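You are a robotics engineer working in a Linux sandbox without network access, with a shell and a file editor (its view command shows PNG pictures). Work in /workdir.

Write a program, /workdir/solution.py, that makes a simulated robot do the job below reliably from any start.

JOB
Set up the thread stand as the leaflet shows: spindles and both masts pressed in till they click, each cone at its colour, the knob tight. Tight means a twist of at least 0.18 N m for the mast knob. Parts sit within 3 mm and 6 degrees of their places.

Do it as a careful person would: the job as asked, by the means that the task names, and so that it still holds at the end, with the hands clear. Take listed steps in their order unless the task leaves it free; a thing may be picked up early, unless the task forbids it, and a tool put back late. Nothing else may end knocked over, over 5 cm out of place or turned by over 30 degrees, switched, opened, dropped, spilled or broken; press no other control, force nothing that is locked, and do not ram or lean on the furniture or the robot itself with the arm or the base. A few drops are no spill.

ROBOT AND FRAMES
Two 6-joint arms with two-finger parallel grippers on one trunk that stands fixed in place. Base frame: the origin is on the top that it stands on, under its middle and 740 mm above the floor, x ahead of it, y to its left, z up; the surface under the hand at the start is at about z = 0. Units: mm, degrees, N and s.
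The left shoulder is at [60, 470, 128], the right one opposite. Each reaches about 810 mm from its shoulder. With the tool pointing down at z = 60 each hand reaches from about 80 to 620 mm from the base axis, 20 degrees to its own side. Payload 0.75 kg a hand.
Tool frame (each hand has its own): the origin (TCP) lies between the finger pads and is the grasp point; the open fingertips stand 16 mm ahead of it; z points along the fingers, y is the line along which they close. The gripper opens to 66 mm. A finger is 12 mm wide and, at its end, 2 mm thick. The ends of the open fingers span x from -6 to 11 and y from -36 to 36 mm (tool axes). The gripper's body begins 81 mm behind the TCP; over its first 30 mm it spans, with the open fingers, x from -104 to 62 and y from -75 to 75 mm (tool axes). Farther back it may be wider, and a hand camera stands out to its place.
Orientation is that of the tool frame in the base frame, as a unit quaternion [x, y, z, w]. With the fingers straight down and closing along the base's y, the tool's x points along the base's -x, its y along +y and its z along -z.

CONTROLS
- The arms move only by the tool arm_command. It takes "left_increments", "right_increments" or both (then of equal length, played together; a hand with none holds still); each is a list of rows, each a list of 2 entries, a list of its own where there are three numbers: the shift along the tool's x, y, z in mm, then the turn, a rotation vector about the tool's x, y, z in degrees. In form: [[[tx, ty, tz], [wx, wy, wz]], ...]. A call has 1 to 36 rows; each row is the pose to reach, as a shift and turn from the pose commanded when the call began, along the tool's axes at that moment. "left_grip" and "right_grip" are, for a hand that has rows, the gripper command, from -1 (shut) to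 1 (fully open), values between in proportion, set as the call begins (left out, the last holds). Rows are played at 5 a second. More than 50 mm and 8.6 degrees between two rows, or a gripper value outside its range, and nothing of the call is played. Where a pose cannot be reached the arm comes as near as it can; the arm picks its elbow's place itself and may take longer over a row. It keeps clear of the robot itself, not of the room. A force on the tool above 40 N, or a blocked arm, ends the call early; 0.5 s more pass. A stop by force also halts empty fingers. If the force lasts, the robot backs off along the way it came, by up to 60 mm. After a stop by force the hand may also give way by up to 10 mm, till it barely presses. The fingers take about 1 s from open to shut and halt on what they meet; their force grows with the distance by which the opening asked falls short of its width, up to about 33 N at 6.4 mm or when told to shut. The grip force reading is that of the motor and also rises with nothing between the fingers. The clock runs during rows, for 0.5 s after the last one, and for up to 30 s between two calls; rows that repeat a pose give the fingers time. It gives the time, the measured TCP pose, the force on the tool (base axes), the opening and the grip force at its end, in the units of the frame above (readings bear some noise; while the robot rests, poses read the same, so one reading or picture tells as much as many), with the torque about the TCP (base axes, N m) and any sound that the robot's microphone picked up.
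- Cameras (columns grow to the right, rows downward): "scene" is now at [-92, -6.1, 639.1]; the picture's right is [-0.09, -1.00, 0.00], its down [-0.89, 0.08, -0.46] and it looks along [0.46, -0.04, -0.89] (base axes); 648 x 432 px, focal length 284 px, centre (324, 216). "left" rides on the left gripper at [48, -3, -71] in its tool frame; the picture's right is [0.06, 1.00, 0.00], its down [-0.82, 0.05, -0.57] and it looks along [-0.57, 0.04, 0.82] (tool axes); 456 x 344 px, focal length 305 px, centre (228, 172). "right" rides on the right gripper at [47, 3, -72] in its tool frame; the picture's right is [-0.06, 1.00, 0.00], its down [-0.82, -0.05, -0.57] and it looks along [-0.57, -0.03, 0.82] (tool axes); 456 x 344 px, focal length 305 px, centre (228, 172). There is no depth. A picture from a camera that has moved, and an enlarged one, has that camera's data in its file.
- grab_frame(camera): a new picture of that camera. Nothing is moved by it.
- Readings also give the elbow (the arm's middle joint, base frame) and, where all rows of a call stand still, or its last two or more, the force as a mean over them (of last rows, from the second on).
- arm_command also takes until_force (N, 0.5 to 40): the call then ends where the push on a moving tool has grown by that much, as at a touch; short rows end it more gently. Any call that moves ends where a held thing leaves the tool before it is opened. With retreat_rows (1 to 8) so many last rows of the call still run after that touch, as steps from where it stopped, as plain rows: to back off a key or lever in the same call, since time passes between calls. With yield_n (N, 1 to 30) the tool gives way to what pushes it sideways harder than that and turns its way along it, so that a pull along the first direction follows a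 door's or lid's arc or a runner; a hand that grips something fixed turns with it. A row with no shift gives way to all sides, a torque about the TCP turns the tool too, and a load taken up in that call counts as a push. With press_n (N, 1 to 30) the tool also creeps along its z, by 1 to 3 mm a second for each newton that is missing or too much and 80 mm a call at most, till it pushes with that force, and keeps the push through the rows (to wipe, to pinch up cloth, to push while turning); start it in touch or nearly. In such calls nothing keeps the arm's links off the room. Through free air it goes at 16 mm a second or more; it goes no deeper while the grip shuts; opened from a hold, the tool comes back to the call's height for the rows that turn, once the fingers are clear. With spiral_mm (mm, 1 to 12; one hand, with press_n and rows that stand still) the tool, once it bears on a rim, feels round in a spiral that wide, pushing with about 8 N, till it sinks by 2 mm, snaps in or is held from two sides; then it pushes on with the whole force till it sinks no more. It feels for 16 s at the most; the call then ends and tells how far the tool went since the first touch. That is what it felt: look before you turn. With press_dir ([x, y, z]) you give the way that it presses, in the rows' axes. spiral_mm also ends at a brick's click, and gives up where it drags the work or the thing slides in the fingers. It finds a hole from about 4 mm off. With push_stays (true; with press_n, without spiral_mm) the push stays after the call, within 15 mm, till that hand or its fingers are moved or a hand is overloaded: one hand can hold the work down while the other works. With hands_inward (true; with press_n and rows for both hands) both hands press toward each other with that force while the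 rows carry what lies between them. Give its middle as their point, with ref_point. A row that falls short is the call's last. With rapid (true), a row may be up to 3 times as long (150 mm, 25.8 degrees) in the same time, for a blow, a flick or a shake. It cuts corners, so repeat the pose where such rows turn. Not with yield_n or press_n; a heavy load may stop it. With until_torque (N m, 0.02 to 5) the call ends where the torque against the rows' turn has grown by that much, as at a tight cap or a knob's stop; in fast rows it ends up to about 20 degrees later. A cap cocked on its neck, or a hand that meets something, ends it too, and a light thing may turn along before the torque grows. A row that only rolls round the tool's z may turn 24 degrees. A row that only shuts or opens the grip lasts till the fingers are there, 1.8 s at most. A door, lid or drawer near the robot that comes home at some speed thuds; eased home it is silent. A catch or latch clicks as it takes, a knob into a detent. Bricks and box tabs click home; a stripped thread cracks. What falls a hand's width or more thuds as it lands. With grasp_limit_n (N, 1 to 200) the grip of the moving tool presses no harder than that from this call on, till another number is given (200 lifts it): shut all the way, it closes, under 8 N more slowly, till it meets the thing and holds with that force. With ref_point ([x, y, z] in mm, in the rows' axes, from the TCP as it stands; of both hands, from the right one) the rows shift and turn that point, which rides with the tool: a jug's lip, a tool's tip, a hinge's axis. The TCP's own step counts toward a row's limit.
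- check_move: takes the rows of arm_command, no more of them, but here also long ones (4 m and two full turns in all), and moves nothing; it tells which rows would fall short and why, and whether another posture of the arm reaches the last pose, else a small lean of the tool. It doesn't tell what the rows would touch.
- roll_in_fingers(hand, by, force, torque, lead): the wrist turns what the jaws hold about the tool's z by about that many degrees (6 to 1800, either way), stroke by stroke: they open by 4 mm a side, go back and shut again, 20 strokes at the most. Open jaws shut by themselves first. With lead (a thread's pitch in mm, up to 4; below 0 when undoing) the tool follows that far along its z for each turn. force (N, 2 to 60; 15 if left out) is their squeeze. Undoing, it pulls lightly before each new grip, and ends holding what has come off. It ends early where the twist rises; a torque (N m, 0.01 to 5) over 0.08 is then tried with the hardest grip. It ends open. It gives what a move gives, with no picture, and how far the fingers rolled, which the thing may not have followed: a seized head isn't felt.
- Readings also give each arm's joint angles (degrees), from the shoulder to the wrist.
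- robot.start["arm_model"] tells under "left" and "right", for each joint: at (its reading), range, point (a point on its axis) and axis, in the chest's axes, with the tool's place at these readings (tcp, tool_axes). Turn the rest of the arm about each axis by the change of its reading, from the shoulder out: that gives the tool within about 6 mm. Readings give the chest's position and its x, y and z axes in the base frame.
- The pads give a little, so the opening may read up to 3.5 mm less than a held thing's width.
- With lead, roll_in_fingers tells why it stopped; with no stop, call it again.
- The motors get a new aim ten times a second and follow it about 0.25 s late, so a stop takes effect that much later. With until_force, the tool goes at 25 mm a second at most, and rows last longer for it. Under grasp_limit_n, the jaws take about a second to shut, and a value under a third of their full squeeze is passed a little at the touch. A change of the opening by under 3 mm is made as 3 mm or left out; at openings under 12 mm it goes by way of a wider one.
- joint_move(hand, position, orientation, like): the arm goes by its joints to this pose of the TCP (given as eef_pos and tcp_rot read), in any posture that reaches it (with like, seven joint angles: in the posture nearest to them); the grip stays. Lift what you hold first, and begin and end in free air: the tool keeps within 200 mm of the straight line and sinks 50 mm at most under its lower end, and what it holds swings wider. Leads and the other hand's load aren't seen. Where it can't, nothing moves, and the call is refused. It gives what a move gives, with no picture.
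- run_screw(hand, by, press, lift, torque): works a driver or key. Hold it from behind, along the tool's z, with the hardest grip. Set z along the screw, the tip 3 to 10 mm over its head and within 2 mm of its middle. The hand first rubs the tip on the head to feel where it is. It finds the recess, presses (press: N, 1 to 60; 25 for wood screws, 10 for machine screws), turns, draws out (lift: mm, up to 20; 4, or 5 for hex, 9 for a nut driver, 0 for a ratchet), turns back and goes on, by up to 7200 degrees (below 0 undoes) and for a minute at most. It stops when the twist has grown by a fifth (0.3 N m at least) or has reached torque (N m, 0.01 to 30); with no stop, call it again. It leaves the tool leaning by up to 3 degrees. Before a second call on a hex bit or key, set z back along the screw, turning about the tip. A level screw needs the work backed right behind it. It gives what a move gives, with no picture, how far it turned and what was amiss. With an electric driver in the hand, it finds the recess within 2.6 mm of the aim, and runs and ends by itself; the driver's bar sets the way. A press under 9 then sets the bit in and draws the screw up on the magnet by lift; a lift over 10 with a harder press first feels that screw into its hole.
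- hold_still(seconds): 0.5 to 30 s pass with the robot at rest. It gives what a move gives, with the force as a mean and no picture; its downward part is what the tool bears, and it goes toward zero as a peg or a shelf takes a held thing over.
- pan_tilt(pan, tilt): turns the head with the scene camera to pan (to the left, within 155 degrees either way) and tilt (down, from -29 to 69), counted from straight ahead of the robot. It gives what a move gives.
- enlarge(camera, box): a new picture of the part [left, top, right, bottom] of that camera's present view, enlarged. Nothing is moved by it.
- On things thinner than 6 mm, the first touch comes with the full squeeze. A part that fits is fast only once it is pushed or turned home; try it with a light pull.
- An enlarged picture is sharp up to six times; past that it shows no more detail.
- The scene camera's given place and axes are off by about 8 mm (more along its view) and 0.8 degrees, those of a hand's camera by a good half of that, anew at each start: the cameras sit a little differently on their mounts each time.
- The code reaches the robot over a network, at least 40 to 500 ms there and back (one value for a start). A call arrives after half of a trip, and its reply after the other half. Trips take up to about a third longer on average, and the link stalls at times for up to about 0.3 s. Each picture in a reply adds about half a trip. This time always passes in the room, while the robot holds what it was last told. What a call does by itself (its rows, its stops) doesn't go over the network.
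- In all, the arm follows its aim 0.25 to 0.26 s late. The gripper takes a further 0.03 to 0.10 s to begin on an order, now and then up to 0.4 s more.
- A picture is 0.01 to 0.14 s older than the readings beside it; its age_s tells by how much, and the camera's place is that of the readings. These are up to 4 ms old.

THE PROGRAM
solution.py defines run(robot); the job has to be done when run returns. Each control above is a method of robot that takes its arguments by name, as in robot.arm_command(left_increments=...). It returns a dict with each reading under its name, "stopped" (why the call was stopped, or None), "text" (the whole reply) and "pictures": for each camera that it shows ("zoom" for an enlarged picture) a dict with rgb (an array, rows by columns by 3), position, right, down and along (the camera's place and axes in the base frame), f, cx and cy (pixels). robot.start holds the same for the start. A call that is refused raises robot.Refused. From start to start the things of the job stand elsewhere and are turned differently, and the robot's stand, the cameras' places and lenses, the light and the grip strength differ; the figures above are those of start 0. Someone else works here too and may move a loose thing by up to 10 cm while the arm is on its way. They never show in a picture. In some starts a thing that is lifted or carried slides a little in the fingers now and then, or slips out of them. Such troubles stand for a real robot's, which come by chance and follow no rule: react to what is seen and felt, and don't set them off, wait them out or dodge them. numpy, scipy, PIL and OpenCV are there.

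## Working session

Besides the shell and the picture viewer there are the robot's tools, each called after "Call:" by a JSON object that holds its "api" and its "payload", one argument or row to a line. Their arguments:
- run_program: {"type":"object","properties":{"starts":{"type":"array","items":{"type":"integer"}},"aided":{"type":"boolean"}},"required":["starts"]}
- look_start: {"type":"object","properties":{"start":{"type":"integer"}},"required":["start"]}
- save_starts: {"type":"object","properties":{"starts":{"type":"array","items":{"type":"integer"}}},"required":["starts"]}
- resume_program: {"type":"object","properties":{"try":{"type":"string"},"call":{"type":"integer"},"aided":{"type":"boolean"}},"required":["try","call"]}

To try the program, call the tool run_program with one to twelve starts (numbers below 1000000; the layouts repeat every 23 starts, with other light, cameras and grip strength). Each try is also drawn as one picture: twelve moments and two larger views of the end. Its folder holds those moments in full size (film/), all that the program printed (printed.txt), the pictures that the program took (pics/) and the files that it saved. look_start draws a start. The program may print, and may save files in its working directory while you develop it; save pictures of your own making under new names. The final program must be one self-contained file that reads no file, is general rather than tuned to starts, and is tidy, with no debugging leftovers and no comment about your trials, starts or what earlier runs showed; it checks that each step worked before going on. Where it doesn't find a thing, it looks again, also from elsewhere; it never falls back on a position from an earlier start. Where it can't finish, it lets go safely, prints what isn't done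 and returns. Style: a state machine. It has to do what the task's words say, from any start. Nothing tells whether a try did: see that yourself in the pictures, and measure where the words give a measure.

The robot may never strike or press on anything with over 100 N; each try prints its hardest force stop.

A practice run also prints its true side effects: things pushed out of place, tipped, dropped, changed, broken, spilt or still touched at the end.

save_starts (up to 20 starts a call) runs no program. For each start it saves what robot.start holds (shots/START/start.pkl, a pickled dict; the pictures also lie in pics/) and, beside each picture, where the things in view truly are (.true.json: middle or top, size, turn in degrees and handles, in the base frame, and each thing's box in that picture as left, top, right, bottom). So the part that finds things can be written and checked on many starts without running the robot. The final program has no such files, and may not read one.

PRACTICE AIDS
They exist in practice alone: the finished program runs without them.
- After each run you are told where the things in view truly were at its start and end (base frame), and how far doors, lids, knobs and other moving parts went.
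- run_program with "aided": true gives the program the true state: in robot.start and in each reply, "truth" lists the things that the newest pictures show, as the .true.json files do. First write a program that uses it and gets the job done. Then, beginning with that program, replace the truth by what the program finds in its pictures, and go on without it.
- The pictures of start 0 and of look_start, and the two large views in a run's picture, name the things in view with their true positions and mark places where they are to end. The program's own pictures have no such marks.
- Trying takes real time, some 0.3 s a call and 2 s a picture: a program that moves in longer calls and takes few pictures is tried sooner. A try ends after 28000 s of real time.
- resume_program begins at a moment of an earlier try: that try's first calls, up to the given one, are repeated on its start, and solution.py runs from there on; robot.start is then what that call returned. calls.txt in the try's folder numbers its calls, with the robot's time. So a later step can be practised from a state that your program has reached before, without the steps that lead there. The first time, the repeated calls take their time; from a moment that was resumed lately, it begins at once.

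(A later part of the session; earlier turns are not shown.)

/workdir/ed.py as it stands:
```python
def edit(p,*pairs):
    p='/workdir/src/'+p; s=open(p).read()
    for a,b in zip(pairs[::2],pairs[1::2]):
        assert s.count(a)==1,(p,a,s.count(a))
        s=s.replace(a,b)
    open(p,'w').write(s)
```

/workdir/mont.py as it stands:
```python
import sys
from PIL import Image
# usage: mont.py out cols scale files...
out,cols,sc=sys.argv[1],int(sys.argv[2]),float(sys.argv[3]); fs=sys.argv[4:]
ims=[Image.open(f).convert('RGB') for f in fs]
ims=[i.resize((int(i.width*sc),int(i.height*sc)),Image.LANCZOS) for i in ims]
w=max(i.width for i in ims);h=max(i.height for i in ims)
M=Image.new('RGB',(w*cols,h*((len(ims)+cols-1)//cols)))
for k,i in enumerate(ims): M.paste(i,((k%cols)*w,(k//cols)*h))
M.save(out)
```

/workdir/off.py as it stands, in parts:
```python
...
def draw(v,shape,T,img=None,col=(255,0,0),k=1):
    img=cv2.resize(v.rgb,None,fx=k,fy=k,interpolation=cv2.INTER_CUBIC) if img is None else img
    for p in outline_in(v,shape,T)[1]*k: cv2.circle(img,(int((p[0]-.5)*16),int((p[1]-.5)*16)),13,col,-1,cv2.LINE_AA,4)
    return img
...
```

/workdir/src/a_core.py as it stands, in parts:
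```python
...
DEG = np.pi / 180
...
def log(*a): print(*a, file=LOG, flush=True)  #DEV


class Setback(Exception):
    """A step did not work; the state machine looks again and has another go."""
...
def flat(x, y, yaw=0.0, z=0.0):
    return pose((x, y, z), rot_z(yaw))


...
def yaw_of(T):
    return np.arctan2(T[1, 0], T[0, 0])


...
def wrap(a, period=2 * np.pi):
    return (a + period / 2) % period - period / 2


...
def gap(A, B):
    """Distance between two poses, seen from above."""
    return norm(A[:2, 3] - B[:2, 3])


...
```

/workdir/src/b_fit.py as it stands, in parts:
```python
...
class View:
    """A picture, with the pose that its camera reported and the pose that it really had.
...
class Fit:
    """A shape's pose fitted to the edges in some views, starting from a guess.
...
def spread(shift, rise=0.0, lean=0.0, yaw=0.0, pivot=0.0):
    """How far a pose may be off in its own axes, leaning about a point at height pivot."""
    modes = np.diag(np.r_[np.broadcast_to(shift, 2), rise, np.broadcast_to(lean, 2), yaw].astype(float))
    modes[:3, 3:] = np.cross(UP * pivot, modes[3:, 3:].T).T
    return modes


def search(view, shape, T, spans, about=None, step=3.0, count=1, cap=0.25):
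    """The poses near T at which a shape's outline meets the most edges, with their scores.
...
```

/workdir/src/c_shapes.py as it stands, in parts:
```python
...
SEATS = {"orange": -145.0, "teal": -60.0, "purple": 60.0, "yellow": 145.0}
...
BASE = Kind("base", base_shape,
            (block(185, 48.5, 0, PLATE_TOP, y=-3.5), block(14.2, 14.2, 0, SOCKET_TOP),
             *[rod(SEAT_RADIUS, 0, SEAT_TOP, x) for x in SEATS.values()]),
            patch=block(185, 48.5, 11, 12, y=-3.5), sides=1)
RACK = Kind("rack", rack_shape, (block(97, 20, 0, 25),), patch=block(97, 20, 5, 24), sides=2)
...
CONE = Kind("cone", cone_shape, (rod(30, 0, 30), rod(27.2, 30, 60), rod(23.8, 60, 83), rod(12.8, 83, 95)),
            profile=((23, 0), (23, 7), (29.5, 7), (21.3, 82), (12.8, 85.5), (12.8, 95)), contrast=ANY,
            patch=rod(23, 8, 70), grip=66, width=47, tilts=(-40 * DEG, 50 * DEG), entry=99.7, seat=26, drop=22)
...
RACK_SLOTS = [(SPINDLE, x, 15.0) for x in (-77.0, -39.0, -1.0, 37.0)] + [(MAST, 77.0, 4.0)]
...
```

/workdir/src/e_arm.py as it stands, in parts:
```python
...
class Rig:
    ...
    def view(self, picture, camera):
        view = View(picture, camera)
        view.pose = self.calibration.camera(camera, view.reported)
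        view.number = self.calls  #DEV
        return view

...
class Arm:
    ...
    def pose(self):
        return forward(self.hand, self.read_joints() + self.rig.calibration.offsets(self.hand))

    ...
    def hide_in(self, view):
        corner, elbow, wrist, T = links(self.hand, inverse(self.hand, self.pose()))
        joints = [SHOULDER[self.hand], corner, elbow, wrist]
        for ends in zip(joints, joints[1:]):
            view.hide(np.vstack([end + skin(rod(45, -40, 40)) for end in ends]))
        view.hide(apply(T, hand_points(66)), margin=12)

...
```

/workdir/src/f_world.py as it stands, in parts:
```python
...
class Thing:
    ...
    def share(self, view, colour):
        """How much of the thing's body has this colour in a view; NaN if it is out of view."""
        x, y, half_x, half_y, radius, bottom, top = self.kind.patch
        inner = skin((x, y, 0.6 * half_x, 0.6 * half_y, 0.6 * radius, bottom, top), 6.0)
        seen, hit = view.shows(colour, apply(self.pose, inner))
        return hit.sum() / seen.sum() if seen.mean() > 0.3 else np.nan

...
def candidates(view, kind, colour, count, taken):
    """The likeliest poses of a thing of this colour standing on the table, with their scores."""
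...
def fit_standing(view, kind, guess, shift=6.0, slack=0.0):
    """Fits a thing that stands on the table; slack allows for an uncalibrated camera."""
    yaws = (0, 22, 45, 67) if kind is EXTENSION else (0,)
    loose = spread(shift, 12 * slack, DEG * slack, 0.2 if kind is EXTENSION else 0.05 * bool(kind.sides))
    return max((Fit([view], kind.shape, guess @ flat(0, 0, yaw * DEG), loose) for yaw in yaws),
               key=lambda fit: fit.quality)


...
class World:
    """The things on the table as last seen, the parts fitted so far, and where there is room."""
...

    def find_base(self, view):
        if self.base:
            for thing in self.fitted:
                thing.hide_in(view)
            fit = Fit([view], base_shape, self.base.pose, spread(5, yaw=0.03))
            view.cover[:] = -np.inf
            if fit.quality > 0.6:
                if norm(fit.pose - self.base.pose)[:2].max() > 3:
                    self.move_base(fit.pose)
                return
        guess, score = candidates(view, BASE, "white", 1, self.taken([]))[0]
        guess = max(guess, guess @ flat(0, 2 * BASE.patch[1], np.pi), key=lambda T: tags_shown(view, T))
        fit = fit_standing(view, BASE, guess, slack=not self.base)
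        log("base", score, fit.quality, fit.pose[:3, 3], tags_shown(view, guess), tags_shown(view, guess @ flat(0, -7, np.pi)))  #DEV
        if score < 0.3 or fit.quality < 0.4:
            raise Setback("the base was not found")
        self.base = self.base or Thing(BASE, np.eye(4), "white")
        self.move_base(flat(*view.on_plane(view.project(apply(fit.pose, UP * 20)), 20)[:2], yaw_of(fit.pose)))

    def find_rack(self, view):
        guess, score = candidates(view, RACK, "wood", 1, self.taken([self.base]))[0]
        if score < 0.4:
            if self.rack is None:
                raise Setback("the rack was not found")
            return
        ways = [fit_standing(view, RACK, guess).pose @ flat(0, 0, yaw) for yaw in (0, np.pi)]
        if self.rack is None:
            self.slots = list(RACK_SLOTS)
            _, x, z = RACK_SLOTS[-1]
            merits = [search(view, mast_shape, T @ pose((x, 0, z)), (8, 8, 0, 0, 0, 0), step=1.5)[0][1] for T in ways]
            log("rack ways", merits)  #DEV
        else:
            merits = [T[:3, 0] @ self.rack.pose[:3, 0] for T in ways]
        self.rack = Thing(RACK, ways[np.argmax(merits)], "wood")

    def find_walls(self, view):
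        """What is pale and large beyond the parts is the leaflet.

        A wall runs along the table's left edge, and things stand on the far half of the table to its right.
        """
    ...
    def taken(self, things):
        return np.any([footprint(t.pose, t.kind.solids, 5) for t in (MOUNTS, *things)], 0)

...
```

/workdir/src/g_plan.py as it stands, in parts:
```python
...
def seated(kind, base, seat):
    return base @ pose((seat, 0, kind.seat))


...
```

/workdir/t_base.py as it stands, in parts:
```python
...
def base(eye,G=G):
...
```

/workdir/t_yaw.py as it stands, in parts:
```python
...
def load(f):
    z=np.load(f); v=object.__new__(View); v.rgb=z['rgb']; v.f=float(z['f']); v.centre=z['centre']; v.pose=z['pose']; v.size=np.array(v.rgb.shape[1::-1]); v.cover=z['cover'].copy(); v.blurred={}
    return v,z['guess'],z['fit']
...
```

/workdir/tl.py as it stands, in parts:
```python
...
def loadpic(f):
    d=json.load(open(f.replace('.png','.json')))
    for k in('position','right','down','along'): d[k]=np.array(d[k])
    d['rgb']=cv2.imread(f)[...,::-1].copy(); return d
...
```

```bash
cd /workdir && ls runs/073_start218/pics | grep -v json | sed -n '100,160p' | tr '\n' ' '; python3 - <<'E'
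import json,glob
for f in sorted(glob.glob('runs/073_start218/pics/*.json'))[-125:-55]:
    d=json.load(open(f)); 
    if 'zoom' in f: continue
    print(f.split('/')[-1], d.get('time'), [round(x) for x in d['position']], end=' | ')
E
sed -n '/^def plan_clearing/,$p' src/g_plan.py; sed -n '/^def best_spin/,/^@dataclass/p' src/g_plan.py;  sed -n '/^def plan_set_aside/,/^def plan_tipping/p' src/g_plan.py
```

```text
446_zoom.png 447_zoom.png 448_zoom.png 450_left.png 452_left.png 454_left.png 457_left.png 459_left.png 465_left.png 478_left.png 482_right.png 484_right.png 493_zoom.png 494_zoom.png 495_zoom.png 496_zoom.png 497_zoom.png 498_zoom.png 500_left.png 504_left.png 507_left.png 510_right.png 512_right.png 518_right.png 531_right.png 533_right.png 537_zoom.png 538_zoom.png 539_zoom.png 540_zoom.png 541_zoom.png 542_zoom.png 543_zoom.png 544_zoom.png 545_zoom.png 546_zoom.png 547_zoom.png 548_zoom.png 550_right.png 552_right.png 554_right.png 557_right.png 560_right.png 563_right.png 565_right.png 568_right.png 570_right.png 572_right.png 574_right.png 576_right.png 578_right.png 581_right.png 583_right.png 585_right.png 587_right.png 589_right.png 591_right.png 593_right.png 595_right.png 597_right.png 599_right.png 500_left.json None [174, 97, 207] | 504_left.json None [96, -40, 231] | 507_left.json None [56, 151, 148] | 510_right.json None [93, -1, 200] | 512_right.json None [91, 0, 153] | 518_right.json None [365, -247, 266] | 531_right.json None [362, -246, 220] | 533_right.json None [538, -361, 269] | 550_right.json None [457, -403, 270] | 552_right.json None [427, -539, 190] | 554_right.json None [542, -221, 222] | 557_right.json None [560, -405, 204] | 560_right.json None [659, -454, 200] | 563_right.json None [548, -246, 136] | 565_right.json None [567, -434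, 193] | 568_right.json None [594, -506, 170] | 570_right.json None [593, -274, 114] | 572_right.json None [429, -388, 311] | 574_right.json None [616, -346, 158] | 576_right.json None [657, -467, 114] | 578_right.json None [615, -324, 114] | 581_right.json None [629, -437, 145] | 583_right.json None [625, -463, 123] | 585_right.json None [625, -413, 143] | 587_right.json None [374, -593, 232] | 589_right.json None [629, -330, 117] | 591_right.json None [648, -413, 113] | 593_right.json None [614, -254, 121] | 595_right.json None [626, -248, 114] | 597_right.json None [645, -332, 113] | 599_right.json None [602, -190, 115] | 602_right.json None [598, -214, 115] | 604_right.json None [467, -382, 235] | 606_right.json None [613, -400, 159] | 608_right.json None [637, -474, 143] | 610_right.json None [634, -320, 131] | 612_right.json None [625, -432, 145] | 614_right.json None [614, -453, 110] | 616_right.json None [622, -387, 139] | 618_right.json None [302, -449, 262] | 621_right.json None [407, -392, 233] | 623_right.json None [341, -463, 138] | 625_right.json None [453, -186, 205] | 627_right.json None [366, -355, 124] | 638_right.json None [446, -364, 208] | 640_right.json None [368, -462, 125] | def plan_clearing(world):
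    """A carry that takes a waiting part from beside the base, where the parts before it would shut it in."""
    base = world.base.pose
    for thing in world.loose:
        if (is_upright(thing.pose) and distance_from_row(base, thing.pose) < elbow_room(thing.kind) + 10
                and not can_be_fitted(world, thing, thing.pose, base)):
            if carry := plan_set_aside(world, thing, base, False, only_useful=True):
                return carry
    return None


def plan_fitting(world, things):
    """A carry that fits one of these parts, or else stands it where it can be fitted from, or clears round it."""
    base, options = world.base.pose, []
    for thing in things:
        shoulder = SHOULDER["left" if thing.pose[1, 3] > 100 else "right"]
        reach, seat = max((norm((apply(base, (x, 0, 0)) - shoulder)[:2]), x) for x in free_seats(world, thing))
        rank = (not thing.is_astray(), -round(reach), thing.slot[1] if thing.slot else gap(thing.pose, base))
        options.append((rank, seat, thing))
    for limit, (_, seat, thing) in itertools.product((5, np.inf), sorted(options, key=lambda option: option[0])):
        if is_upright(thing.pose):
            carry = plan_carry(thing, seated(thing.kind, base, seat), seat, world.obstacles(thing))
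            if carry and carry.cost < limit:
                return carry
        only_useful = limit < np.inf and is_upright(thing.pose)
        if thing.slot is None and (carry := plan_set_aside(world, thing, base, False, only_useful)):
            return carry
    for thing in things:
        around = footprint(thing.pose, thing.kind.solids, 100)
        for other in sorted(world.loose, key=lambda t: gap(t.pose, thing.pose)):
            if other is not thing and (around & footprint(other.pose, other.kind.solids, 0)).any():
                if carry := plan_set_aside(world, other, base, around):
                    return carry
    raise Setback(f"no hand can get the {things[0]} to its place")
def best_spin(hand, kind, P, tilt, rise, obstacles, extra=None):
    """The best way round to hold a part at P, open, back off and be higher by rise; (cost, spin)."""
    best = (np.inf, None)
    if norm(P[:2, 3] - SHOULDER[hand][:2]) > 605 + 200 * abs(np.sin(tilt)):
        return best
    for spin in np.arange(kind.sides) * 2 * np.pi / kind.sides if kind.sides else HEADINGS:
        T = P @ holding(kind, spin, tilt)
        if abs(T[2, 1]) > 0.15 or T[2, 2] > -0.4:
            continue
        T = grasp(P, kind, spin, tilt)
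        poses = [T, backed(T, stand_off(kind)), shifted(T, UP * rise)]
        if min(joint_margin(inverse(hand, S)) for S in poses) < 2 * DEG:
            continue
        cost = max(strain(hand, S) for S in poses) + obstacles.dislike(T) + (extra(T) if extra else 0)
        if cost < best[0]:
            room = min(clearance(hand, S, wide_for(kind), obstacles) for S in poses)
            cost += max(1 - room / 20, 0) ** 2 * 3 + (0 if room > 4 else 5 if room > 0.5 else np.inf)
            best = min(best, (cost, spin), key=lambda b: b[0])
    return best


@dataclass
def plan_set_aside(world, thing, base, keep_out, only_useful=False):
    """A carry to a spot on the table from which the part can be fitted when its turn comes."""
    seat = SEATS[thing.colour] if thing.kind is CONE else 0.0
    stand = Thing(BASE, base)
    takers = [hand for hand in HANDS if norm(apply(base, (seat, 0, 0))[:2] - SHOULDER[hand][:2]) < 590] or HANDS
    givers = [hand for hand in HANDS if norm(thing.pose[:2, 3] - SHOULDER[hand][:2]) < 660] or HANDS

    def cost(spot):
        T, spare = spot
        reach = {hand: norm(T[:2, 3] - SHOULDER[hand][:2]) for hand in HANDS}
        far = sum(min(max(reach[hand] - 500, 280 - reach[hand], 0) for hand in hands) for hands in (givers, takers))
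        return (far / 40 + max(35 - spare, 0) / 12 + gap(T, thing.pose) / 400
                + max(elbow_room(thing.kind) + 15 - distance_from_row(stand.pose, T), 0) / 8)

    obstacles, spots = world.obstacles(thing), sorted(spots_for(world, thing, keep_out), key=cost)
    limit, options = 5 if is_upright(thing.pose) else 8, []
    for T in unlike([T for T, _ in spots], 40):
        if carry := plan_carry(thing, T, None, obstacles):
            useful = can_be_fitted(world, thing, T, base)
            if useful and carry.cost < limit:
                return carry
            options.append((max(carry.cost, limit) + 2 * (not useful), carry))
    cost, fallback = min(options, key=lambda option: option[0], default=(np.inf, None))
    if cost > limit + 2 and not is_upright(thing.pose):
        roomy = unlike([T for T, spare in spots if spare > thing.kind.height / 2 + 5], 10)
        return plan_turning(thing, roomy, obstacles) or fallback
    return None if only_useful else fallback


def unlike(poses, count):
    """The first few poses, leaving out those that are much like one before."""
    chosen = []
    for T in poses:
        if len(chosen) < count and all(gap(T, S) + 100 * abs(wrap(yaw_of(T) - yaw_of(S), np.pi)) > 35 for S in chosen):
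            chosen.append(T)
    return chosen


def plan_turning(thing, spots, obstacles):
    """A carry that lays a fallen part on its side in such a way that a hand can stand it up."""
    options = []
    for T in spots:
        for yaw in HEADINGS[::3]:
            goal = flat(*T[:2, 3], yaw) @ thing.kind.lying
            first = plan_carry(thing, goal, None, obstacles)
            second = first and plan_carry(Thing(thing.kind, goal), T, None, obstacles)
            options += [(first.cost + 2 * second.cost, first)] if second else []
        if len(options) > 4:
            break
    return min(options, key=lambda option: option[0], default=(0, None))[1]


def plan_tipping(bar, obstacles):
```

```bash
cd /workdir && P=runs/073_start218/pics; python3 mont.py view/m.png 4 0.75 $P/533_right.png $P/550_right.png $P/552_right.png $P/554_right.png $P/557_right.png $P/572_right.png $P/604_right.png $P/618_right.png $P/621_right.png $P/623_right.png $P/627_right.png $P/638_right.png; sed -n 475,503p runs/073_start218/calls.txt | awk '{printf "%s:%s:%s ", $1,$2,substr($4,1,4)} END{print ""}'
```

```text
475:884.4:arm_ 476:885.6:arm_ 477:886.9:arm_ 478:888.5:arm_ 479:890.9:arm_ 480:890.9:grab 481:893.6:arm_ 482:893.7:grab 483:895.1:arm_ 484:896.7:arm_ 485:900.7:arm_ 486:900.7:enla 487:900.8:enla 488:900.9:enla 489:901.0:enla 490:901.1:enla 491:901.1:enla 492:903.3:enla 493:903.4:enla 494:903.4:enla 495:903.5:enla 496:903.6:enla 497:903.7:enla 498:908.6:arm_ 499:908.7:grab 500:911.9:arm_ 501:911.9:grab 502:918.6:arm_ 503:918.6:grab 
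```

View /workdir/view/m.png

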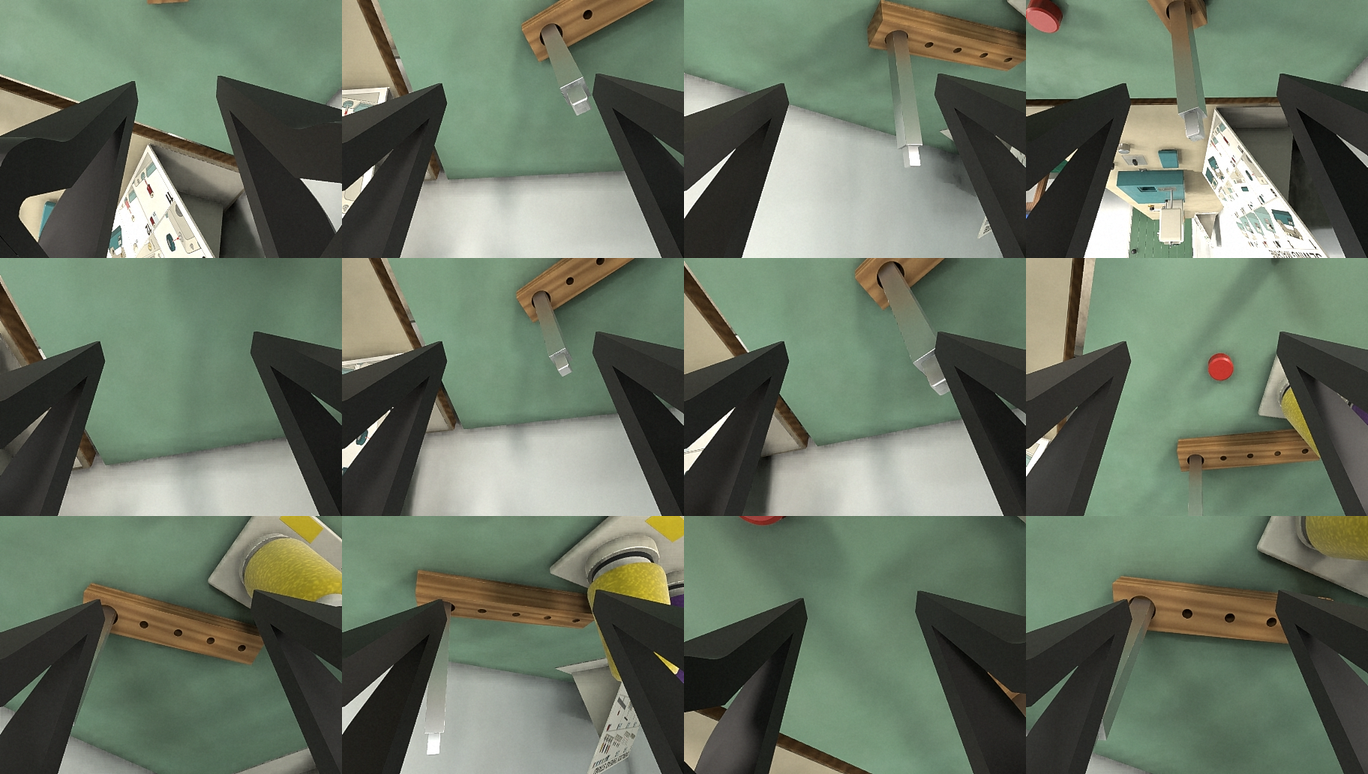

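```bash
cd /workdir && cat src/d_rig.py | sed -n 1,81p; sed -n '/^class View/,/^def /p' src/b_fit.py | head -110; cat t_sur.py | head -40
```

```text
# ---------------------------------------------------------------- calibration

class Calibration:
    """Estimates how the cameras and joints differ from their readings, and where the base is.

    Every picture of the base or of the open fingers gives that thing's pose relative to
    the camera; one least-squares problem makes all of them agree.
    """

    SCENE = slice(0, 6)
    JOINTS = {"left": slice(6, 12), "right": slice(18, 24)}
    MOUNT = {"left": slice(12, 18), "right": slice(24, 30)}
    PRIOR = np.r_[9, 9, 12, [0.8 * DEG] * 3,
                  np.tile(np.r_[np.array([1.2, 0.5, 0.5, 3, 2, 2]) * DEG, 4, 4, 4, [0.45 * DEG] * 3], 2)]
    NOISE = np.r_[0.3, 0.3, 0.4, [0.08 * DEG] * 3]

    def __init__(self, start):
        self.x = np.zeros(len(self.PRIOR))
        self.sightings = []
        self.reported_mount = {hand: inv(read_pose(start, hand)) @ View(start["pictures"][hand], hand).reported
                               for hand in HANDS}

    def offsets(self, hand):
        return self.x[self.JOINTS[hand]]

    def mount(self, hand, x=None):
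        return self.reported_mount[hand] @ nudge((self.x if x is None else x)[self.MOUNT[hand]])

    def camera(self, name, reported, x=None):
        """The true pose of a camera that reports this one."""
        x = self.x if x is None else x
        if name == "scene":
            return reported @ nudge(x[self.SCENE])
        q = inverse(name, reported @ inv(self.reported_mount[name]))
        return forward(name, q + x[self.JOINTS[name]]) @ self.mount(name, x)

    def base(self):
        return flat(*self.x[-3:])

    def base_has_moved(self, guess):
        self.x = np.r_[self.x, guess[:2, 3], yaw_of(guess)]

    def misfit(self, x, name, reported, index, camera_in_thing, weights):
        if index is None:
            thing_in_camera = inv(self.mount(name, x))
        else:
            thing_in_camera = inv(self.camera(name, reported, x)) @ flat(*x[index:index + 3])
        return weights @ twist(camera_in_thing @ thing_in_camera)

    def add(self, view, fit, of_base=True):
        H = fit.information
        H = H - H @ np.linalg.solve(H + np.diag(self.NOISE ** -2), H)
        values, vectors = np.linalg.eigh(H)
        weights = (vectors * np.sqrt(np.maximum(values, 0))).T
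        name, index = view.camera, len(self.x) - 3
        sighting = (name, view.reported, index if of_base else None, inv(fit.pose) @ view.pose, weights)
        own = np.r_[self.SCENE] if name == "scene" else np.r_[self.JOINTS[name], self.MOUNT[name]]
        columns = np.r_[own, index:index + 3]
        slopes = [self.misfit(self.x + dx, *sighting) - self.misfit(self.x, *sighting)
                  for dx in 1e-5 * np.eye(len(self.x))[columns]]
        self.sightings.append((sighting, columns, np.transpose(slopes) / 1e-5))
        self.solve()

    def solve(self):
        n = len(self.PRIOR)
        prior = np.r_[self.PRIOR, np.tile([100, 100, 1], (len(self.x) - n) // 3)] ** -2.0
        for round_ in range(6):
            H, g = np.diag(prior), np.r_[prior[:n] * self.x[:n], np.zeros(len(self.x) - n)]
            for sighting, columns, J in self.sightings:
                r = self.misfit(self.x, *sighting)
                weight = 1 / np.sqrt(1 + r @ r / 16) if round_ else 1
                H[np.ix_(columns, columns)] += weight * J.T @ J
                g[columns] += weight * J.T @ r
            self.x = self.x - np.linalg.solve(H, g)
        self.residuals = np.array([norm(self.misfit(self.x, *s[0])) for s in self.sightings]).round(1)  #DEV


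def read_pose(reading, hand):
    return pose(reading[hand + "_eef_pos"], Rotation.from_quat(reading[hand + "_tcp_rot"]).as_matrix())
class View:
    """A picture, with the pose that its camera reported and the pose that it really had.

    cover holds for each pixel the height below which something else hides what is there.
    """

    def __init__(self, picture, camera):
        self.camera, self.rgb, self.f = camera, picture["rgb"], picture["f"]
        u, _, vt = np.linalg.svd(np.array([picture[k] for k in ("right", "down", "along")]).T)
        self.reported = self.pose = pose(picture["position"], u @ vt)
        self.centre = np.array([picture["cx"], picture["cy"]])
        self.size = np.array(self.rgb.shape[1::-1])
        self.cover = np.full(self.rgb.shape[:2], -np.inf, "f4")
        self.blurred = {}

    def soft(self, sigma):
        if sigma not in self.blurred:
            self.blurred[sigma] = np.log(cv2.GaussianBlur(self.rgb.astype("f4"), (0, 0), sigma) + 30)
        return self.blurred[sigma]

    def pixels(self, in_camera):
        return in_camera[..., :2] / np.maximum(in_camera[..., 2:], 1) * self.f + self.centre

    def project(self, points):
        return self.pixels(apply(inv(self.pose), points))

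    def rays(self, uv):
        xy = (np.asarray(uv, float) - self.centre) / self.f
        return np.concatenate([xy, np.ones_like(xy[..., :1])], -1) @ self.pose[:3, :3].T

    def on_plane(self, uv, z):
        """The points at height z that these pixels show."""
        rays = self.rays(uv)
        return self.pose[:3, 3] + rays * (z - self.pose[2, 3]) / np.minimum(rays[..., 2:], -1e-3)

    def at(self, image, uv):
        i = np.clip(uv, 0, self.size - 1).astype(int)
        return image[i[..., 1], i[..., 0]]

    def sees(self, uv, z):
        return ((uv > 3) & (uv < self.size - 3)).all(-1) & (z > self.at(self.cover, uv))

    def hide(self, points, top=np.inf, margin=2.5):
        """Covers what lies behind a convex body with these corners, up to the height top."""
        c = apply(inv(self.pose), points)
        c = c[c[:, 2] > 15]
        if len(c) > 2:
            hull, mask = cv2.convexHull(self.pixels(c).astype("i4")), np.zeros(self.cover.shape, "u1")
            cv2.fillConvexPoly(mask, hull, 1)
            cv2.polylines(mask, [hull], True, 1, int(2 * margin * self.f / np.median(c[:, 2])) + 2)
            v, u = np.nonzero(mask)
            rays, middle = self.rays(np.c_[u, v]), points[:, :2].mean(0)
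            away = max(norm(middle - self.pose[:2, 3]) - norm(points[:, :2] - middle).max(), 0)
            met = self.pose[2, 3] + away * rays[:, 2] / (norm(rays[:, :2]) + 1e-9)
            self.cover[v, u] = np.maximum(self.cover[v, u], np.minimum(met, top))

    def news(self, earlier=None):
        """The pixels near uncovered edges, but for those that an earlier view from the same place has too."""
        busy = self.cover == -np.inf
        for image in (self.soft(1.5), self.soft(1.5) - (earlier.soft(1.5) if earlier else 0)):
            slope = norm(np.dstack(np.gradient(image, axis=(0, 1))))
            busy &= slope > 3.5 * np.median(slope)
        return cv2.dilate((cv2.blur(busy.astype("f4"), (11, 11)) > 0.25).astype("u1"), np.ones((9, 9))) > 0

    def sample(self, uv, sigma):
        return sample(self.soft(sigma), uv)

    def colours(self):
        """For each pixel, its place in COLOURS, judged against the table's green."""
        light = np.log(cv2.GaussianBlur(self.rgb.astype("f4"), (0, 0), 1.2) + 10)
        chroma = light[..., ::2] - light[..., 1:2]
        green = (chroma.mean(-1) < -0.12) & (np.abs(chroma[..., 0] - chroma[..., 1]) < 0.3)
        chroma -= np.median(chroma[green], 0) if green.sum() > 500 else TABLE_CHROMA
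        steps = np.clip(chroma * 50 + 64.5, 0, 127).astype("u1")
        colours = NEAREST_COLOUR[steps[..., 0], steps[..., 1]]
        table, level = (colours == 0).astype("f4"), light.mean(-1)
        near = [cv2.blur(cv2.blur(a, (121, 121)), (121, 121)) for a in (level * table, table)]
        around = (near[0] + 0.01 * np.median(level)) / (near[1] + 0.01)
        colours[(colours == 1) & (level < around - 0.25)] = 2
        colours[(colours == 0) & (level < around - 0.55)] = 2
        return colours

    def shows(self, colour, points):
        """Which of these points are in view, and which of those have this colour."""
        c = apply(inv(self.pose), points)
        uv = self.pixels(c)
        seen = self.sees(uv, np.asarray(points)[..., 2]) & (c[..., 2] > 20)
        return seen, seen & (self.at(self.colours, uv) == list(COLOURS).index(colour))


def sample(image, uv):
from t_col import *
import off,time,sys
off.LOG=sys.stdout if 'v' in sys.argv else open('/dev/null','w')
tiles=[];W={}
for s in S:
    v=mosaic(s);t=time.time();w=World();w.survey(v);W[s]=w
    tr=truth(s);err=[]
    for th in w.things():
        c=[np.array(x['centre'][:2]) for x in tr if x['name'].endswith(th.kind.name)]
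        if c: err.append(min((p-th.pose[:2,3] for p in c),key=norm))
    err=np.array(err);print(s,'%.1fs'%(time.time()-t),len(w.loose),'err',err.mean(0),np.abs(err-err.mean(0)).max(0))
    img=np.dstack([w.bare*120,w.bare*160,w.bare*120]).astype('u1');img[w.wall_distance==0]=(255,255,255)
    for th in w.things(): img[footprint(th.pose,th.kind.solids,0)]=(255,0,0) if th.kind is not MAST else (0,0,255)
    tiles.append(img[::-1,::-1])
save('view/m.png',tiles,4)
```

```bash
cd /workdir && sed -n '/def overview/,/^    def /p' src/e_arm.py; sed -n '/^def mosaic/,/^def /p' src/*.py | head -40; cat off.py | head -30; ls runs/073_start218/pics | grep zoom.png | tr '\n' ' '; cat runs/073_start218/pics/537_zoom.json; cat t_hunt.py | head -30
```

```text
    def overview(self):
        """A sharp picture of the whole table, put together from six enlarged ones."""
        tiles = [[self.call("enlarge", camera="scene", box=[left, top, left + 216, top + 144])["pictures"]["zoom"]
                  for left in (0, 216, 432)] for top in (60, 204)]
        rgb = np.vstack([np.hstack([tile["rgb"] for tile in row]) for row in tiles])
        return self.view({**tiles[0][0], "rgb": rgb}, "scene")


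class Arm:
    """Moves a hand to true poses, allowing for its joints' offsets, sag and friction."""

    STIFFNESS = np.array([200, 350, 350, 100, 150, 50]) * 1000.0    # of the joints, N mm per radian
    STICK = np.array([0.04, 0.12, 0.12, 0.15, 0.12, 0.15]) * DEG    # a joint is not reversed for less
    TOUCH = 5.5                                                     # a greater force is no noise

    def __init__(self, rig, hand):
"""offline: load the program's modules"""
import glob as _g
from tl import scatter,loadpic,save,pickle,glob,json,os
__name__='offline'
for _f in sorted(_g.glob('/workdir/src/[a-z]_*.py')): exec(compile(open(_f).read(),_f,'exec'))
def draw(v,shape,T,img=None,col=(255,0,0),k=1):
    img=cv2.resize(v.rgb,None,fx=k,fy=k,interpolation=cv2.INTER_CUBIC) if img is None else img
    for p in outline_in(v,shape,T)[1]*k: cv2.circle(img,(int((p[0]-.5)*16),int((p[1]-.5)*16)),13,col,-1,cv2.LINE_AA,4)
    return img
def start(s): return pickle.load(open(f'/workdir/shots/{s}/start.pkl','rb'))
def truth(s): return json.load(open(f'/workdir/shots/{s}/pics/000_scene.true.json'))['things']

def dbgview(run,name,f=None):
    """the View of dbg/<name>.npz, with its raw picture"""
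    d=np.load(glob.glob(f'/workdir/runs/{run}/dbg/{name}*.npz')[0]); best=None
    for j in glob.glob(f'/workdir/runs/{run}/pics/*_[lr]*.json'):
        p=json.load(open(j)); e=np.linalg.norm(np.array(p['position'])-d['pose'][:3,3])
        if e<60:
            img=cv2.imread(glob.glob(f'/workdir/runs/{run}/dbg/{name}*.jpg')[0]); raw=cv2.imread(j.replace('.json','.png'))
            e=np.median(np.abs(img[...,1].astype(int)-raw[...,1]))+np.abs(img[...,1].astype(int)-raw[...,1]).mean()
            if best is None or e<best[0]: best=(e,j)
    v=View(loadpic(best[1].replace('.json','.png')),'left' if 'left' in best[1] else 'right'); v.pose=d['pose']
    return v,d
005_zoom.png 006_zoom.png 007_zoom.png 008_zoom.png 009_zoom.png 010_zoom.png 105_zoom.png 106_zoom.png 107_zoom.png 108_zoom.png 109_zoom.png 110_zoom.png 335_zoom.png 336_zoom.png 337_zoom.png 338_zoom.png 339_zoom.png 340_zoom.png 443_zoom.png 444_zoom.png 445_zoom.png 446_zoom.png 447_zoom.png 448_zoom.png 493_zoom.png 494_zoom.png 495_zoom.png 496_zoom.png 497_zoom.png 498_zoom.png 537_zoom.png 538_zoom.png 539_zoom.png 540_zoom.png 541_zoom.png 542_zoom.png 543_zoom.png 544_zoom.png 545_zoom.png 546_zoom.png 547_zoom.png 548_zoom.png 631_zoom.png 632_zoom.png 633_zoom.png 634_zoom.png 635_zoom.png 636_zoom.png 647_zoom.png 648_zoom.png 649_zoom.png 650_zoom.png 651_zoom.png 652_zoom.png 662_zoom.png 663_zoom.png 664_zoom.png 665_zoom.png 666_zoom.png 667_zoom.png 678_zoom.png 679_zoom.png 680_zoom.png 681_zoom.png 682_zoom.png 683_zoom.png 694_zoom.png 695_zoom.png 696_zoom.png 697_zoom.png 698_zoom.png 699_zoom.png 709_zoom.png 710_zoom.png 711_zoom.png 712_zoom.png 713_zoom.png 714_zoom.png 725_zoom.png 726_zoom.png 727_zoom.png 728_zoom.png 729_zoom.png 730_zoom.png {"position": [-90.6, 0.1, 640.1], "right":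 [0.0016, -1.0, 0.0], "down": [-0.8823, -0.0014, -0.4708], "along": [0.4708, 0.0007, -0.8823], "f": 753.3, "cx": 972.0, "cy": 468.0, "age_s": 0.029}from t_fall import *
from t_fall2 import best
import io
from t_ov import overview
def scene(s):
    d=drops(s); v=mk(*d['overview']); w=World(); w.bare,w.wall_distance=d['bare'],d['wall']
    w.base,w.rack,w.slots=Thing(BASE,d['base'],'white'),Thing(RACK,d['rack'],'wood'),[]
    o=np.array({0:(-3,1,0),9:(1,1,0),13:(7,5,0)}[s]); T=[]
    for t in d['truth']:
        c=np.array(t['centre'])+o
        if t['name']=='thread guide bar': T.append(Thing(BAR,fit_standing(v,BAR,flat(*c[:2],t['yaw']*DEG)).pose,'black'))
        if t['name'] not in K: continue
        k=K[t['name']]
        P=best(v,k,c)[0].pose if t['tilt'] else fit_standing(v,k,flat(*c[:2],t['yaw']*DEG,c[2]-k.height/2)).pose
        th=Thing(k,P,None if k in(SPINDLE,MAST) else 'black')
        if k is CONE: th.colour=max(SEATS,key=lambda col:th.share(v,col))
        T.append(th)
    g,sc=candidates(v,KNOB,'red',1,w.taken([w.base]))[0]; T.append(Thing(KNOB,fit_standing(v,KNOB,g).pose,'red'))
    return d,w,T
class A:
    def __init__(s,h): s.hand=h
    def pose(s): return PARK[s.hand]
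    hide_in=Arm.hide_in
if sys.argv[0]=='t_hunt.py':
  for s in map(int,sys.argv[1:]):
    d,w,T=scene(s); ref=overview(f'034_start{s}'); w.find_rack(mk(*d['overview']))
    for th in T:
        if is_upright(th.pose) and th.kind in (CONE,HOLDER,BAR) : continue
        v=mk(*d['overview']); w.loose=[t for t in T if t is not th]
        for h in HANDS: A(h).hide_in(v)
```

```bash
cd /workdir && cat t_ov.py | head -20; cat > t_rack.py <<'E'
import off,sys
from off import *
def overviews(run):
    fs=sorted(glob.glob(f'runs/{run}/pics/*_zoom.png'),key=lambda f:int(f.split('/')[-1].split('_')[0]))
    for i in range(0,len(fs)-5,6):
        t=[loadpic(f) for f in fs[i:i+6]]
        rgb=np.vstack([np.hstack([x['rgb'] for x in t[r:r+3]]) for r in (0,3)])
        yield fs[i].split('/')[-1][:-9],View({**t[0],'rgb':rgb},'scene')
if sys.argv[0]=='t_rack.py':
    off.LOG=open('/dev/null','w')
    for run in sys.argv[1:]:
        w=World()
        for n,v in list(overviews(run))[:9]:
            try: w.find_base(v)
            except Setback as e: print(e); continue
            g,sc=candidates(v,RACK,'wood',1,w.taken([w.base]))[0]
            f=fit_standing(v,RACK,g)
            old=w.rack and fit_standing(v,RACK,w.rack.pose)
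            w.find_rack(v)
            print(run,n,'score %.2f q %.2f'%(sc,f.quality),f.pose[:2,3].round(),round(yaw_of(f.pose)/DEG),'| old',old and ('%.2f'%old.quality,old.pose[:2,3].round()),'| base',w.base.pose[:2,3].round())
            if n=='493': cv2.imwrite('view/m.png',draw(v,RACK.shape,w.rack.pose)[100:500,1000:1600,::-1])
E
python3 t_rack.py 073_start218
```

```text
from off import *
import off,sys,time,io
def overview(run,k=0):
    fs=sorted(glob.glob(f'runs/{run}/pics/*_zoom.png'))[6*k:6*k+6]
    if len(fs)<6: return None
    P=[loadpic(f) for f in fs]
    p=dict(P[0]); p['rgb']=np.vstack([np.hstack([q['rgb'] for q in P[k:k+3]]) for k in (0,3)]); return View(p,'scene')
if sys.argv[0]=='t_ov.py':
  for run in sorted(sum([glob.glob(f'runs/{a}*') for a in sys.argv[1:]],[])):
    run=run[5:]; v=overview(run)
    if v is None: continue
    off.LOG=io.StringIO(); w=World(); t=time.time()
    try: w.survey(v)
    except Setback as e: print(run,e)
    L=off.LOG.getvalue().split('\n')
    print(run,'%.1fs'%(time.time()-t),len(w.loose),re.sub(r'(\.\d\d)\d+',r'\1',L[0]+L[1]) if (re:=__import__('re')) else '')
073_start218 005 score 0.79 q 0.71 [ 492. -310.] 115 | old None | base [320.  18.]
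073_start218 105 score 0.78 q 0.70 [ 492. -310.] 115 | old ('0.71', array([ 492., -310.])) | base [ 350. -146.]
073_start218 335 score 0.92 q 0.79 [ 490. -312.] 116 | old ('0.79', array([ 490., -312.])) | base [ 350. -146.]
073_start218 443 score 0.71 q 0.65 [ 505. -343.] 116 | old ('0.76', array([ 490., -312.])) | base [ 350. -146.]
073_start218 493 score 0.71 q 0.61 [ 505. -343.] 116 | old ('0.63', array([ 505., -343.])) | base [ 350. -146.]
073_start218 537 score 0.56 q 0.48 [ 506. -344.] 116 | old ('0.48', array([ 506., -343.])) | base [ 350. -146.]
073_start218 543 score 0.56 q 0.49 [ 505. -341.] 116 | old ('0.47', array([ 506., -344.])) | base [ 350. -146.]
073_start218 631 score 0.55 q 0.48 [ 506. -344.] 116 | old ('0.47', array([ 505., -341.])) | base [ 350. -147.]
073_start218 647 score 0.55 q 0.44 [ 506. -344.] 116 | old ('0.44', array([ 506., -344.])) | base [ 350. -146.]
```

```bash
cd /workdir && ls runs | sed 's/_.*//' | sort | uniq -c | tail -22 | tr '\n' ' '; cat > t_rack2.py <<'E'
from t_rack import *
off.LOG=open('/dev/null','w')
for run in sorted(sum([glob.glob(f'runs/{a}*') for a in sys.argv[1:]],[])):
    run=run[5:]; w=World(); first=None; out=[]
    ov=list(overviews(run))
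    if len(ov)<3: continue
    for n,v in ov[:1]+ov[2:9]:
        try:
            w.fitted=[]; w.find_base(v)
        except Setback as e: continue
        w.fitted=[t for c,x in SEATS.items() if (t:=Thing(CONE,seated(CONE,w.base.pose,x),c,seat=x)).share(v,c)>0.5]
        g,sc=candidates(v,RACK,'wood',1,w.taken([w.base]))[0]
        f=fit_standing(v,RACK,g)
        if first is None: first=f.pose; continue
        for t in w.fitted: t.hide_in(v)
        fh=fit_standing(v,RACK,g); old=fit_standing(v,RACK,first)
        if gap(f.pose,first)>5 or old.quality<0.6 or gap(old.pose,first)>5:
            out.append('   %s cones %d score %.2f fresh q %.2f d %.0f | hid fresh q %.2f d %.0f | old q %.2f d %.0f n %d'%(n,len(w.fitted),sc,f.quality,gap(f.pose,first),fh.quality,gap(fh.pose,first),old.quality,gap(old.pose,first),old.count))
    if out: print(run,len(ov),*out[:4],sep='\n',flush=True)
E
(timeout 560 python3 t_rack2.py 073 070 065 > u1.txt 2>&1 &  timeout 560 python3 t_rack2.py 05 060 061 062 063 064 > u2.txt 2>&1; wait); cat u1.txt u2.txt | head -120
```

```text
      1 052      12 053       4 054       1 055      12 056       1 057       1 058       1 059       1 060       1 061       1 062       1 063      12 064      12 065       1 066       1 067       1 068       1 069      12 070       1 071       2 072      12 073 065_start193
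6
   363 cones 0 score 0.94 fresh q 0.52 d 0 | hid fresh q 0.52 d 0 | old q 0.52 d 0 n 49
   440 cones 2 score 0.94 fresh q 0.52 d 0 | hid fresh q 0.52 d 0 | old q 0.52 d 0 n 49
   459 cones 2 score 0.94 fresh q 0.56 d 8 | hid fresh q 0.56 d 8 | old q 0.74 d 0 n 70
   488 cones 2 score 0.94 fresh q 0.52 d 0 | hid fresh q 0.52 d 0 | old q 0.52 d 0 n 49
065_start195
3
   256 cones 0 score 0.94 fresh q 0.78 d 5 | hid fresh q 0.78 d 5 | old q 0.78 d 5 n 74
070_start200
3
   145 cones 0 score 0.83 fresh q 0.48 d 0 | hid fresh q 0.48 d 0 | old q 0.48 d 0 n 47
070_start201
7
   269 cones 0 score 0.94 fresh q 0.53 d 9 | hid fresh q 0.53 d 9 | old q 0.73 d 1 n 70
   381 cones 0 score 0.97 fresh q 0.78 d 9 | hid fresh q 0.78 d 9 | old q 0.73 d 2 n 69
   426 cones 0 score 0.97 fresh q 0.76 d 9 | hid fresh q 0.76 d 9 | old q 0.75 d 2 n 71
070_start205
10
   334 cones 0 score 0.89 fresh q 0.74 d 8 | hid fresh q 0.74 d 8 | old q 0.82 d 4 n 78
   340 cones 0 score 0.89 fresh q 0.74 d 8 | hid fresh q 0.74 d 8 | old q 0.82 d 4 n 78
   494 cones 0 score 0.89 fresh q 0.73 d 8 | hid fresh q 0.73 d 8 | old q 0.82 d 4 n 78
   500 cones 0 score 0.89 fresh q 0.73 d 8 | hid fresh q 0.73 d 8 | old q 0.82 d 4 n 78
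070_start206
5
   449 cones 2 score 0.87 fresh q 0.74 d 9 | hid fresh q 0.78 d 9 | old q 0.77 d 2 n 69
   455 cones 2 score 0.86 fresh q 0.74 d 9 | hid fresh q 0.78 d 9 | old q 0.77 d 2 n 69
070_start208
4
   127 cones 0 score 0.81 fresh q 0.62 d 0 | hid fresh q 0.62 d 0 | old q 0.58 d 0 n 56
   374 cones 0 score 0.90 fresh q 0.64 d 0 | hid fresh q 0.64 d 0 | old q 0.54 d 1 n 52
073_start218
14
   443 cones 2 score 0.71 fresh q 0.65 d 35 | hid fresh q 0.72 d 35 | old q 0.93 d 3 n 71
   493 cones 3 score 0.71 fresh q 0.61 d 35 | hid fresh q 0.69 d 35 | old q 0.92 d 3 n 71
   537 cones 4 score 0.56 fresh q 0.48 d 36 | hid fresh q 0.63 d 36 | old q 0.91 d 2 n 53
   543 cones 4 score 0.56 fresh q 0.49 d 34 | hid fresh q 0.64 d 34 | old q 0.91 d 2 n 53
073_start222
16
   148 cones 0 score 0.81 fresh q 0.53 d 0 | hid fresh q 0.53 d 0 | old q 0.51 d 0 n 50
   350 cones 0 score 0.95 fresh q 0.62 d 0 | hid fresh q 0.62 d 0 | old q 0.48 d 1 n 46
   363 cones 0 score 0.95 fresh q 0.62 d 0 | hid fresh q 0.62 d 0 | old q 0.48 d 1 n 46
   369 cones 0 score 0.95 fresh q 0.61 d 0 | hid fresh q 0.61 d 0 | old q 0.48 d 1 n 46
050_start144
12
   412 cones 1 score 0.75 fresh q 0.69 d 9 | hid fresh q 0.79 d 9 | old q 0.76 d 1 n 61
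050_start147
6
   286 cones 0 score 0.97 fresh q 0.88 d 6 | hid fresh q 0.88 d 6 | old q 0.88 d 1 n 83
050_start149
17
   359 cones 0 score 0.94 fresh q 0.51 d 66 | hid fresh q 0.51 d 66 | old q 0.00 d 0 n 0
   365 cones 0 score 0.94 fresh q 0.51 d 66 | hid fresh q 0.51 d 66 | old q 0.00 d 0 n 0
   394 cones 0 score 0.95 fresh q 0.51 d 66 | hid fresh q 0.51 d 66 | old q 0.00 d 0 n 0
   400 cones 0 score 0.95 fresh q 0.51 d 66 | hid fresh q 0.51 d 66 | old q 0.00 d 0 n 0
053_start153
3
   144 cones 0 score 0.87 fresh q 0.53 d 0 | hid fresh q 0.53 d 0 | old q 0.53 d 0 n 51
054_start2
5
   020 cones 0 score 0.86 fresh q 0.58 d 2 | hid fresh q 0.58 d 2 | old q 0.58 d 2 n 56
   123 cones 0 score 0.85 fresh q 0.57 d 2 | hid fresh q 0.57 d 2 | old q 0.57 d 2 n 54
056_start164
4
   358 cones 0 score 0.95 fresh q 0.87 d 6 | hid fresh q 0.87 d 6 | old q 0.87 d 2 n 83
056_start165
3
   428 cones 0 score 0.96 fresh q 0.85 d 6 | hid fresh q 0.85 d 6 | old q 0.90 d 3 n 86
056_start167
3
   427 cones 2 score 0.98 fresh q 0.50 d 10 | hid fresh q 0.50 d 10 | old q 0.52 d 0 n 50
056_start175
3
   151 cones 0 score 0.77 fresh q 0.53 d 0 | hid fresh q 0.53 d 0 | old q 0.53 d 0 n 50
064_start181
4
   213 cones 0 score 0.86 fresh q 0.54 d 1 | hid fresh q 0.54 d 1 | old q 0.54 d 1 n 52
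   219 cones 0 score 0.86 fresh q 0.57 d 1 | hid fresh q 0.57 d 1 | old q 0.55 d 1 n 53
064_start185
6
   128 cones 0 score 0.83 fresh q 0.42 d 0 | hid fresh q 0.42 d 0 | old q 0.42 d 0 n 42
   256 cones 0 score 0.86 fresh q 0.36 d 8 | hid fresh q 0.36 d 8 | old q 0.41 d 1 n 41
   262 cones 0 score 0.86 fresh q 0.36 d 8 | hid fresh q 0.36 d 8 | old q 0.42 d 1 n 41
   438 cones 1 score 0.90 fresh q 0.33 d 8 | hid fresh q 0.33 d 8 | old q 0.45 d 1 n 44
064_start186
14
   622 cones 4 score 0.90 fresh q 0.64 d 3 | hid fresh q 0.66 d 3 | old q 0.49 d 1 n 48
```

```bash
cd /workdir && python3 - <<'E'
from ed import edit
edit('f_world.py', '''    def find_base(self, view):
        if self.base:
            for thing in self.fitted:
                thing.hide_in(view)
            fit = Fit([view], base_shape, self.base.pose, spread(5, yaw=0.03))
            view.cover[:] = -np.inf
            if fit.quality''', '''    def refit(self, view, kind, guess):
        """Fits a thing on the table, leaving out what the parts on the stand hide of it."""
        for thing in self.fitted:
            thing.hide_in(view)
        fit = Fit([view], kind.shape, guess, spread(5, yaw=0.03))
        view.cover[:] = -np.inf
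        return fit

    def find_base(self, view):
        if self.base:
            fit = self.refit(view, BASE, self.base.pose)
            if fit.quality''')
edit('f_world.py', '''        if score < 0.4:
            if self.rack is None:
                raise Setback("the rack was not found")
            return
        ways = [fit_standing(view, RACK, guess).pose @ flat(0, 0, yaw) for yaw in (0, np.pi)]
        if self.rack is None:
            self.slots = list(RACK_SLOTS)
            _, x, z = RACK_SLOTS[-1]
            merits = [search(view, mast_shape, T @ pose((x, 0, z)), (8, 8, 0, 0, 0, 0), step=1.5)[0][1] for T in ways]
            log("rack ways", merits)  #DEV
        else:
            merits = [T[:3, 0] @ self.rack.pose[:3, 0] for T in ways]
        self.rack = Thing(RACK, ways[np.argmax(merits)], "wood")
''', '''        ways = [fit_standing(view, RACK, guess).pose @ flat(0, 0, yaw) for yaw in (0, np.pi)]
        if self.rack is None:
            if score < 0.4:
                raise Setback("the rack was not found")
            _, x, z = RACK_SLOTS[-1]
            merits = [search(view, mast_shape, T @ pose((x, 0, z)), (8, 8, 0, 0, 0, 0), step=1.5)[0][1] for T in ways]
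            log("rack ways", merits)  #DEV
            self.rack, self.slots = Thing(RACK, ways[np.argmax(merits)], "wood"), list(RACK_SLOTS)
        elif score > 0.4:
            guess = max(ways, key=lambda T: T[:3, 0] @ self.rack.pose[:3, 0])
            stayed, moved = (self.refit(view, RACK, T) for T in (self.rack.pose, guess))
            log("rack", stayed.quality, moved.quality, gap(stayed.pose, moved.pose))  #DEV
            self.rack.pose = (moved if moved.quality > stayed.quality + 0.1 else stayed).pose
''')
E
grep -n "^BASE\|^RACK " -A3 src/c_shapes.py | head -12
cat > t_rack3.py <<'E'
from t_rack import *
off.LOG=open('/dev/null','w')
for run in sys.argv[1:]:
    w=World(); first=None; out=[]
    for n,v in list(overviews(run))[:8]:
        w.fitted=[]; w.find_base(v)
        w.fitted=[t for c,x in SEATS.items() if (t:=Thing(CONE,seated(CONE,w.base.pose,x),c,seat=x)).share(v,c)>0.5]
        w.find_rack(v)
        first=w.rack.pose if first is None else first
        out.append('%.0f/%.0f'%(gap(first,w.rack.pose),wrap(yaw_of(first)-yaw_of(w.rack.pose))/DEG))
    print(run,*out)
E
python3 t_rack3.py 073_start218 070_start205 070_start201 050_start149 064_start185 073_start222
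```

```text
224:BASE = Kind("base", base_shape,
225-            (block(185, 48.5, 0, PLATE_TOP, y=-3.5), block(14.2, 14.2, 0, SOCKET_TOP),
226-             *[rod(SEAT_RADIUS, 0, SEAT_TOP, x) for x in SEATS.values()]),
227-            patch=block(185, 48.5, 11, 12, y=-3.5), sides=1)
228:RACK = Kind("rack", rack_shape, (block(97, 20, 0, 25),), patch=block(97, 20, 5, 24), sides=2)
229-SPINDLE = Kind("spindle", spindle_shape, (rod(5.8, 0, 87),),
230-               profile=((3.6, 0), (3.6, 10), (5.8, 10), (5.8, 81), (3.5, 87)), contrast=SHINY,
231-               grip=64, width=11.6, tilts=(-20 * DEG, 20 * DEG), entry=SEAT_TOP, seat=12.7)
073_start218 0/0 0/0 3/-0 3/-0 3/-0 2/-1 2/-1 2/-1
070_start205 0/0 0/0 4/1 4/1 4/1 4/1 4/1 4/1
070_start201 0/0 0/0 0/0 1/0 1/0 2/0 2/0
050_start149 0/0 0/0 1/-0 1/-0 66/-40 66/-40 66/-40 66/-40
064_start185 0/0 0/0 0/0 1/-0 1/-0 1/-0
073_start222 0/0 0/0 0/0 0/-1 0/-1 0/-1 0/-1 0/-1
```

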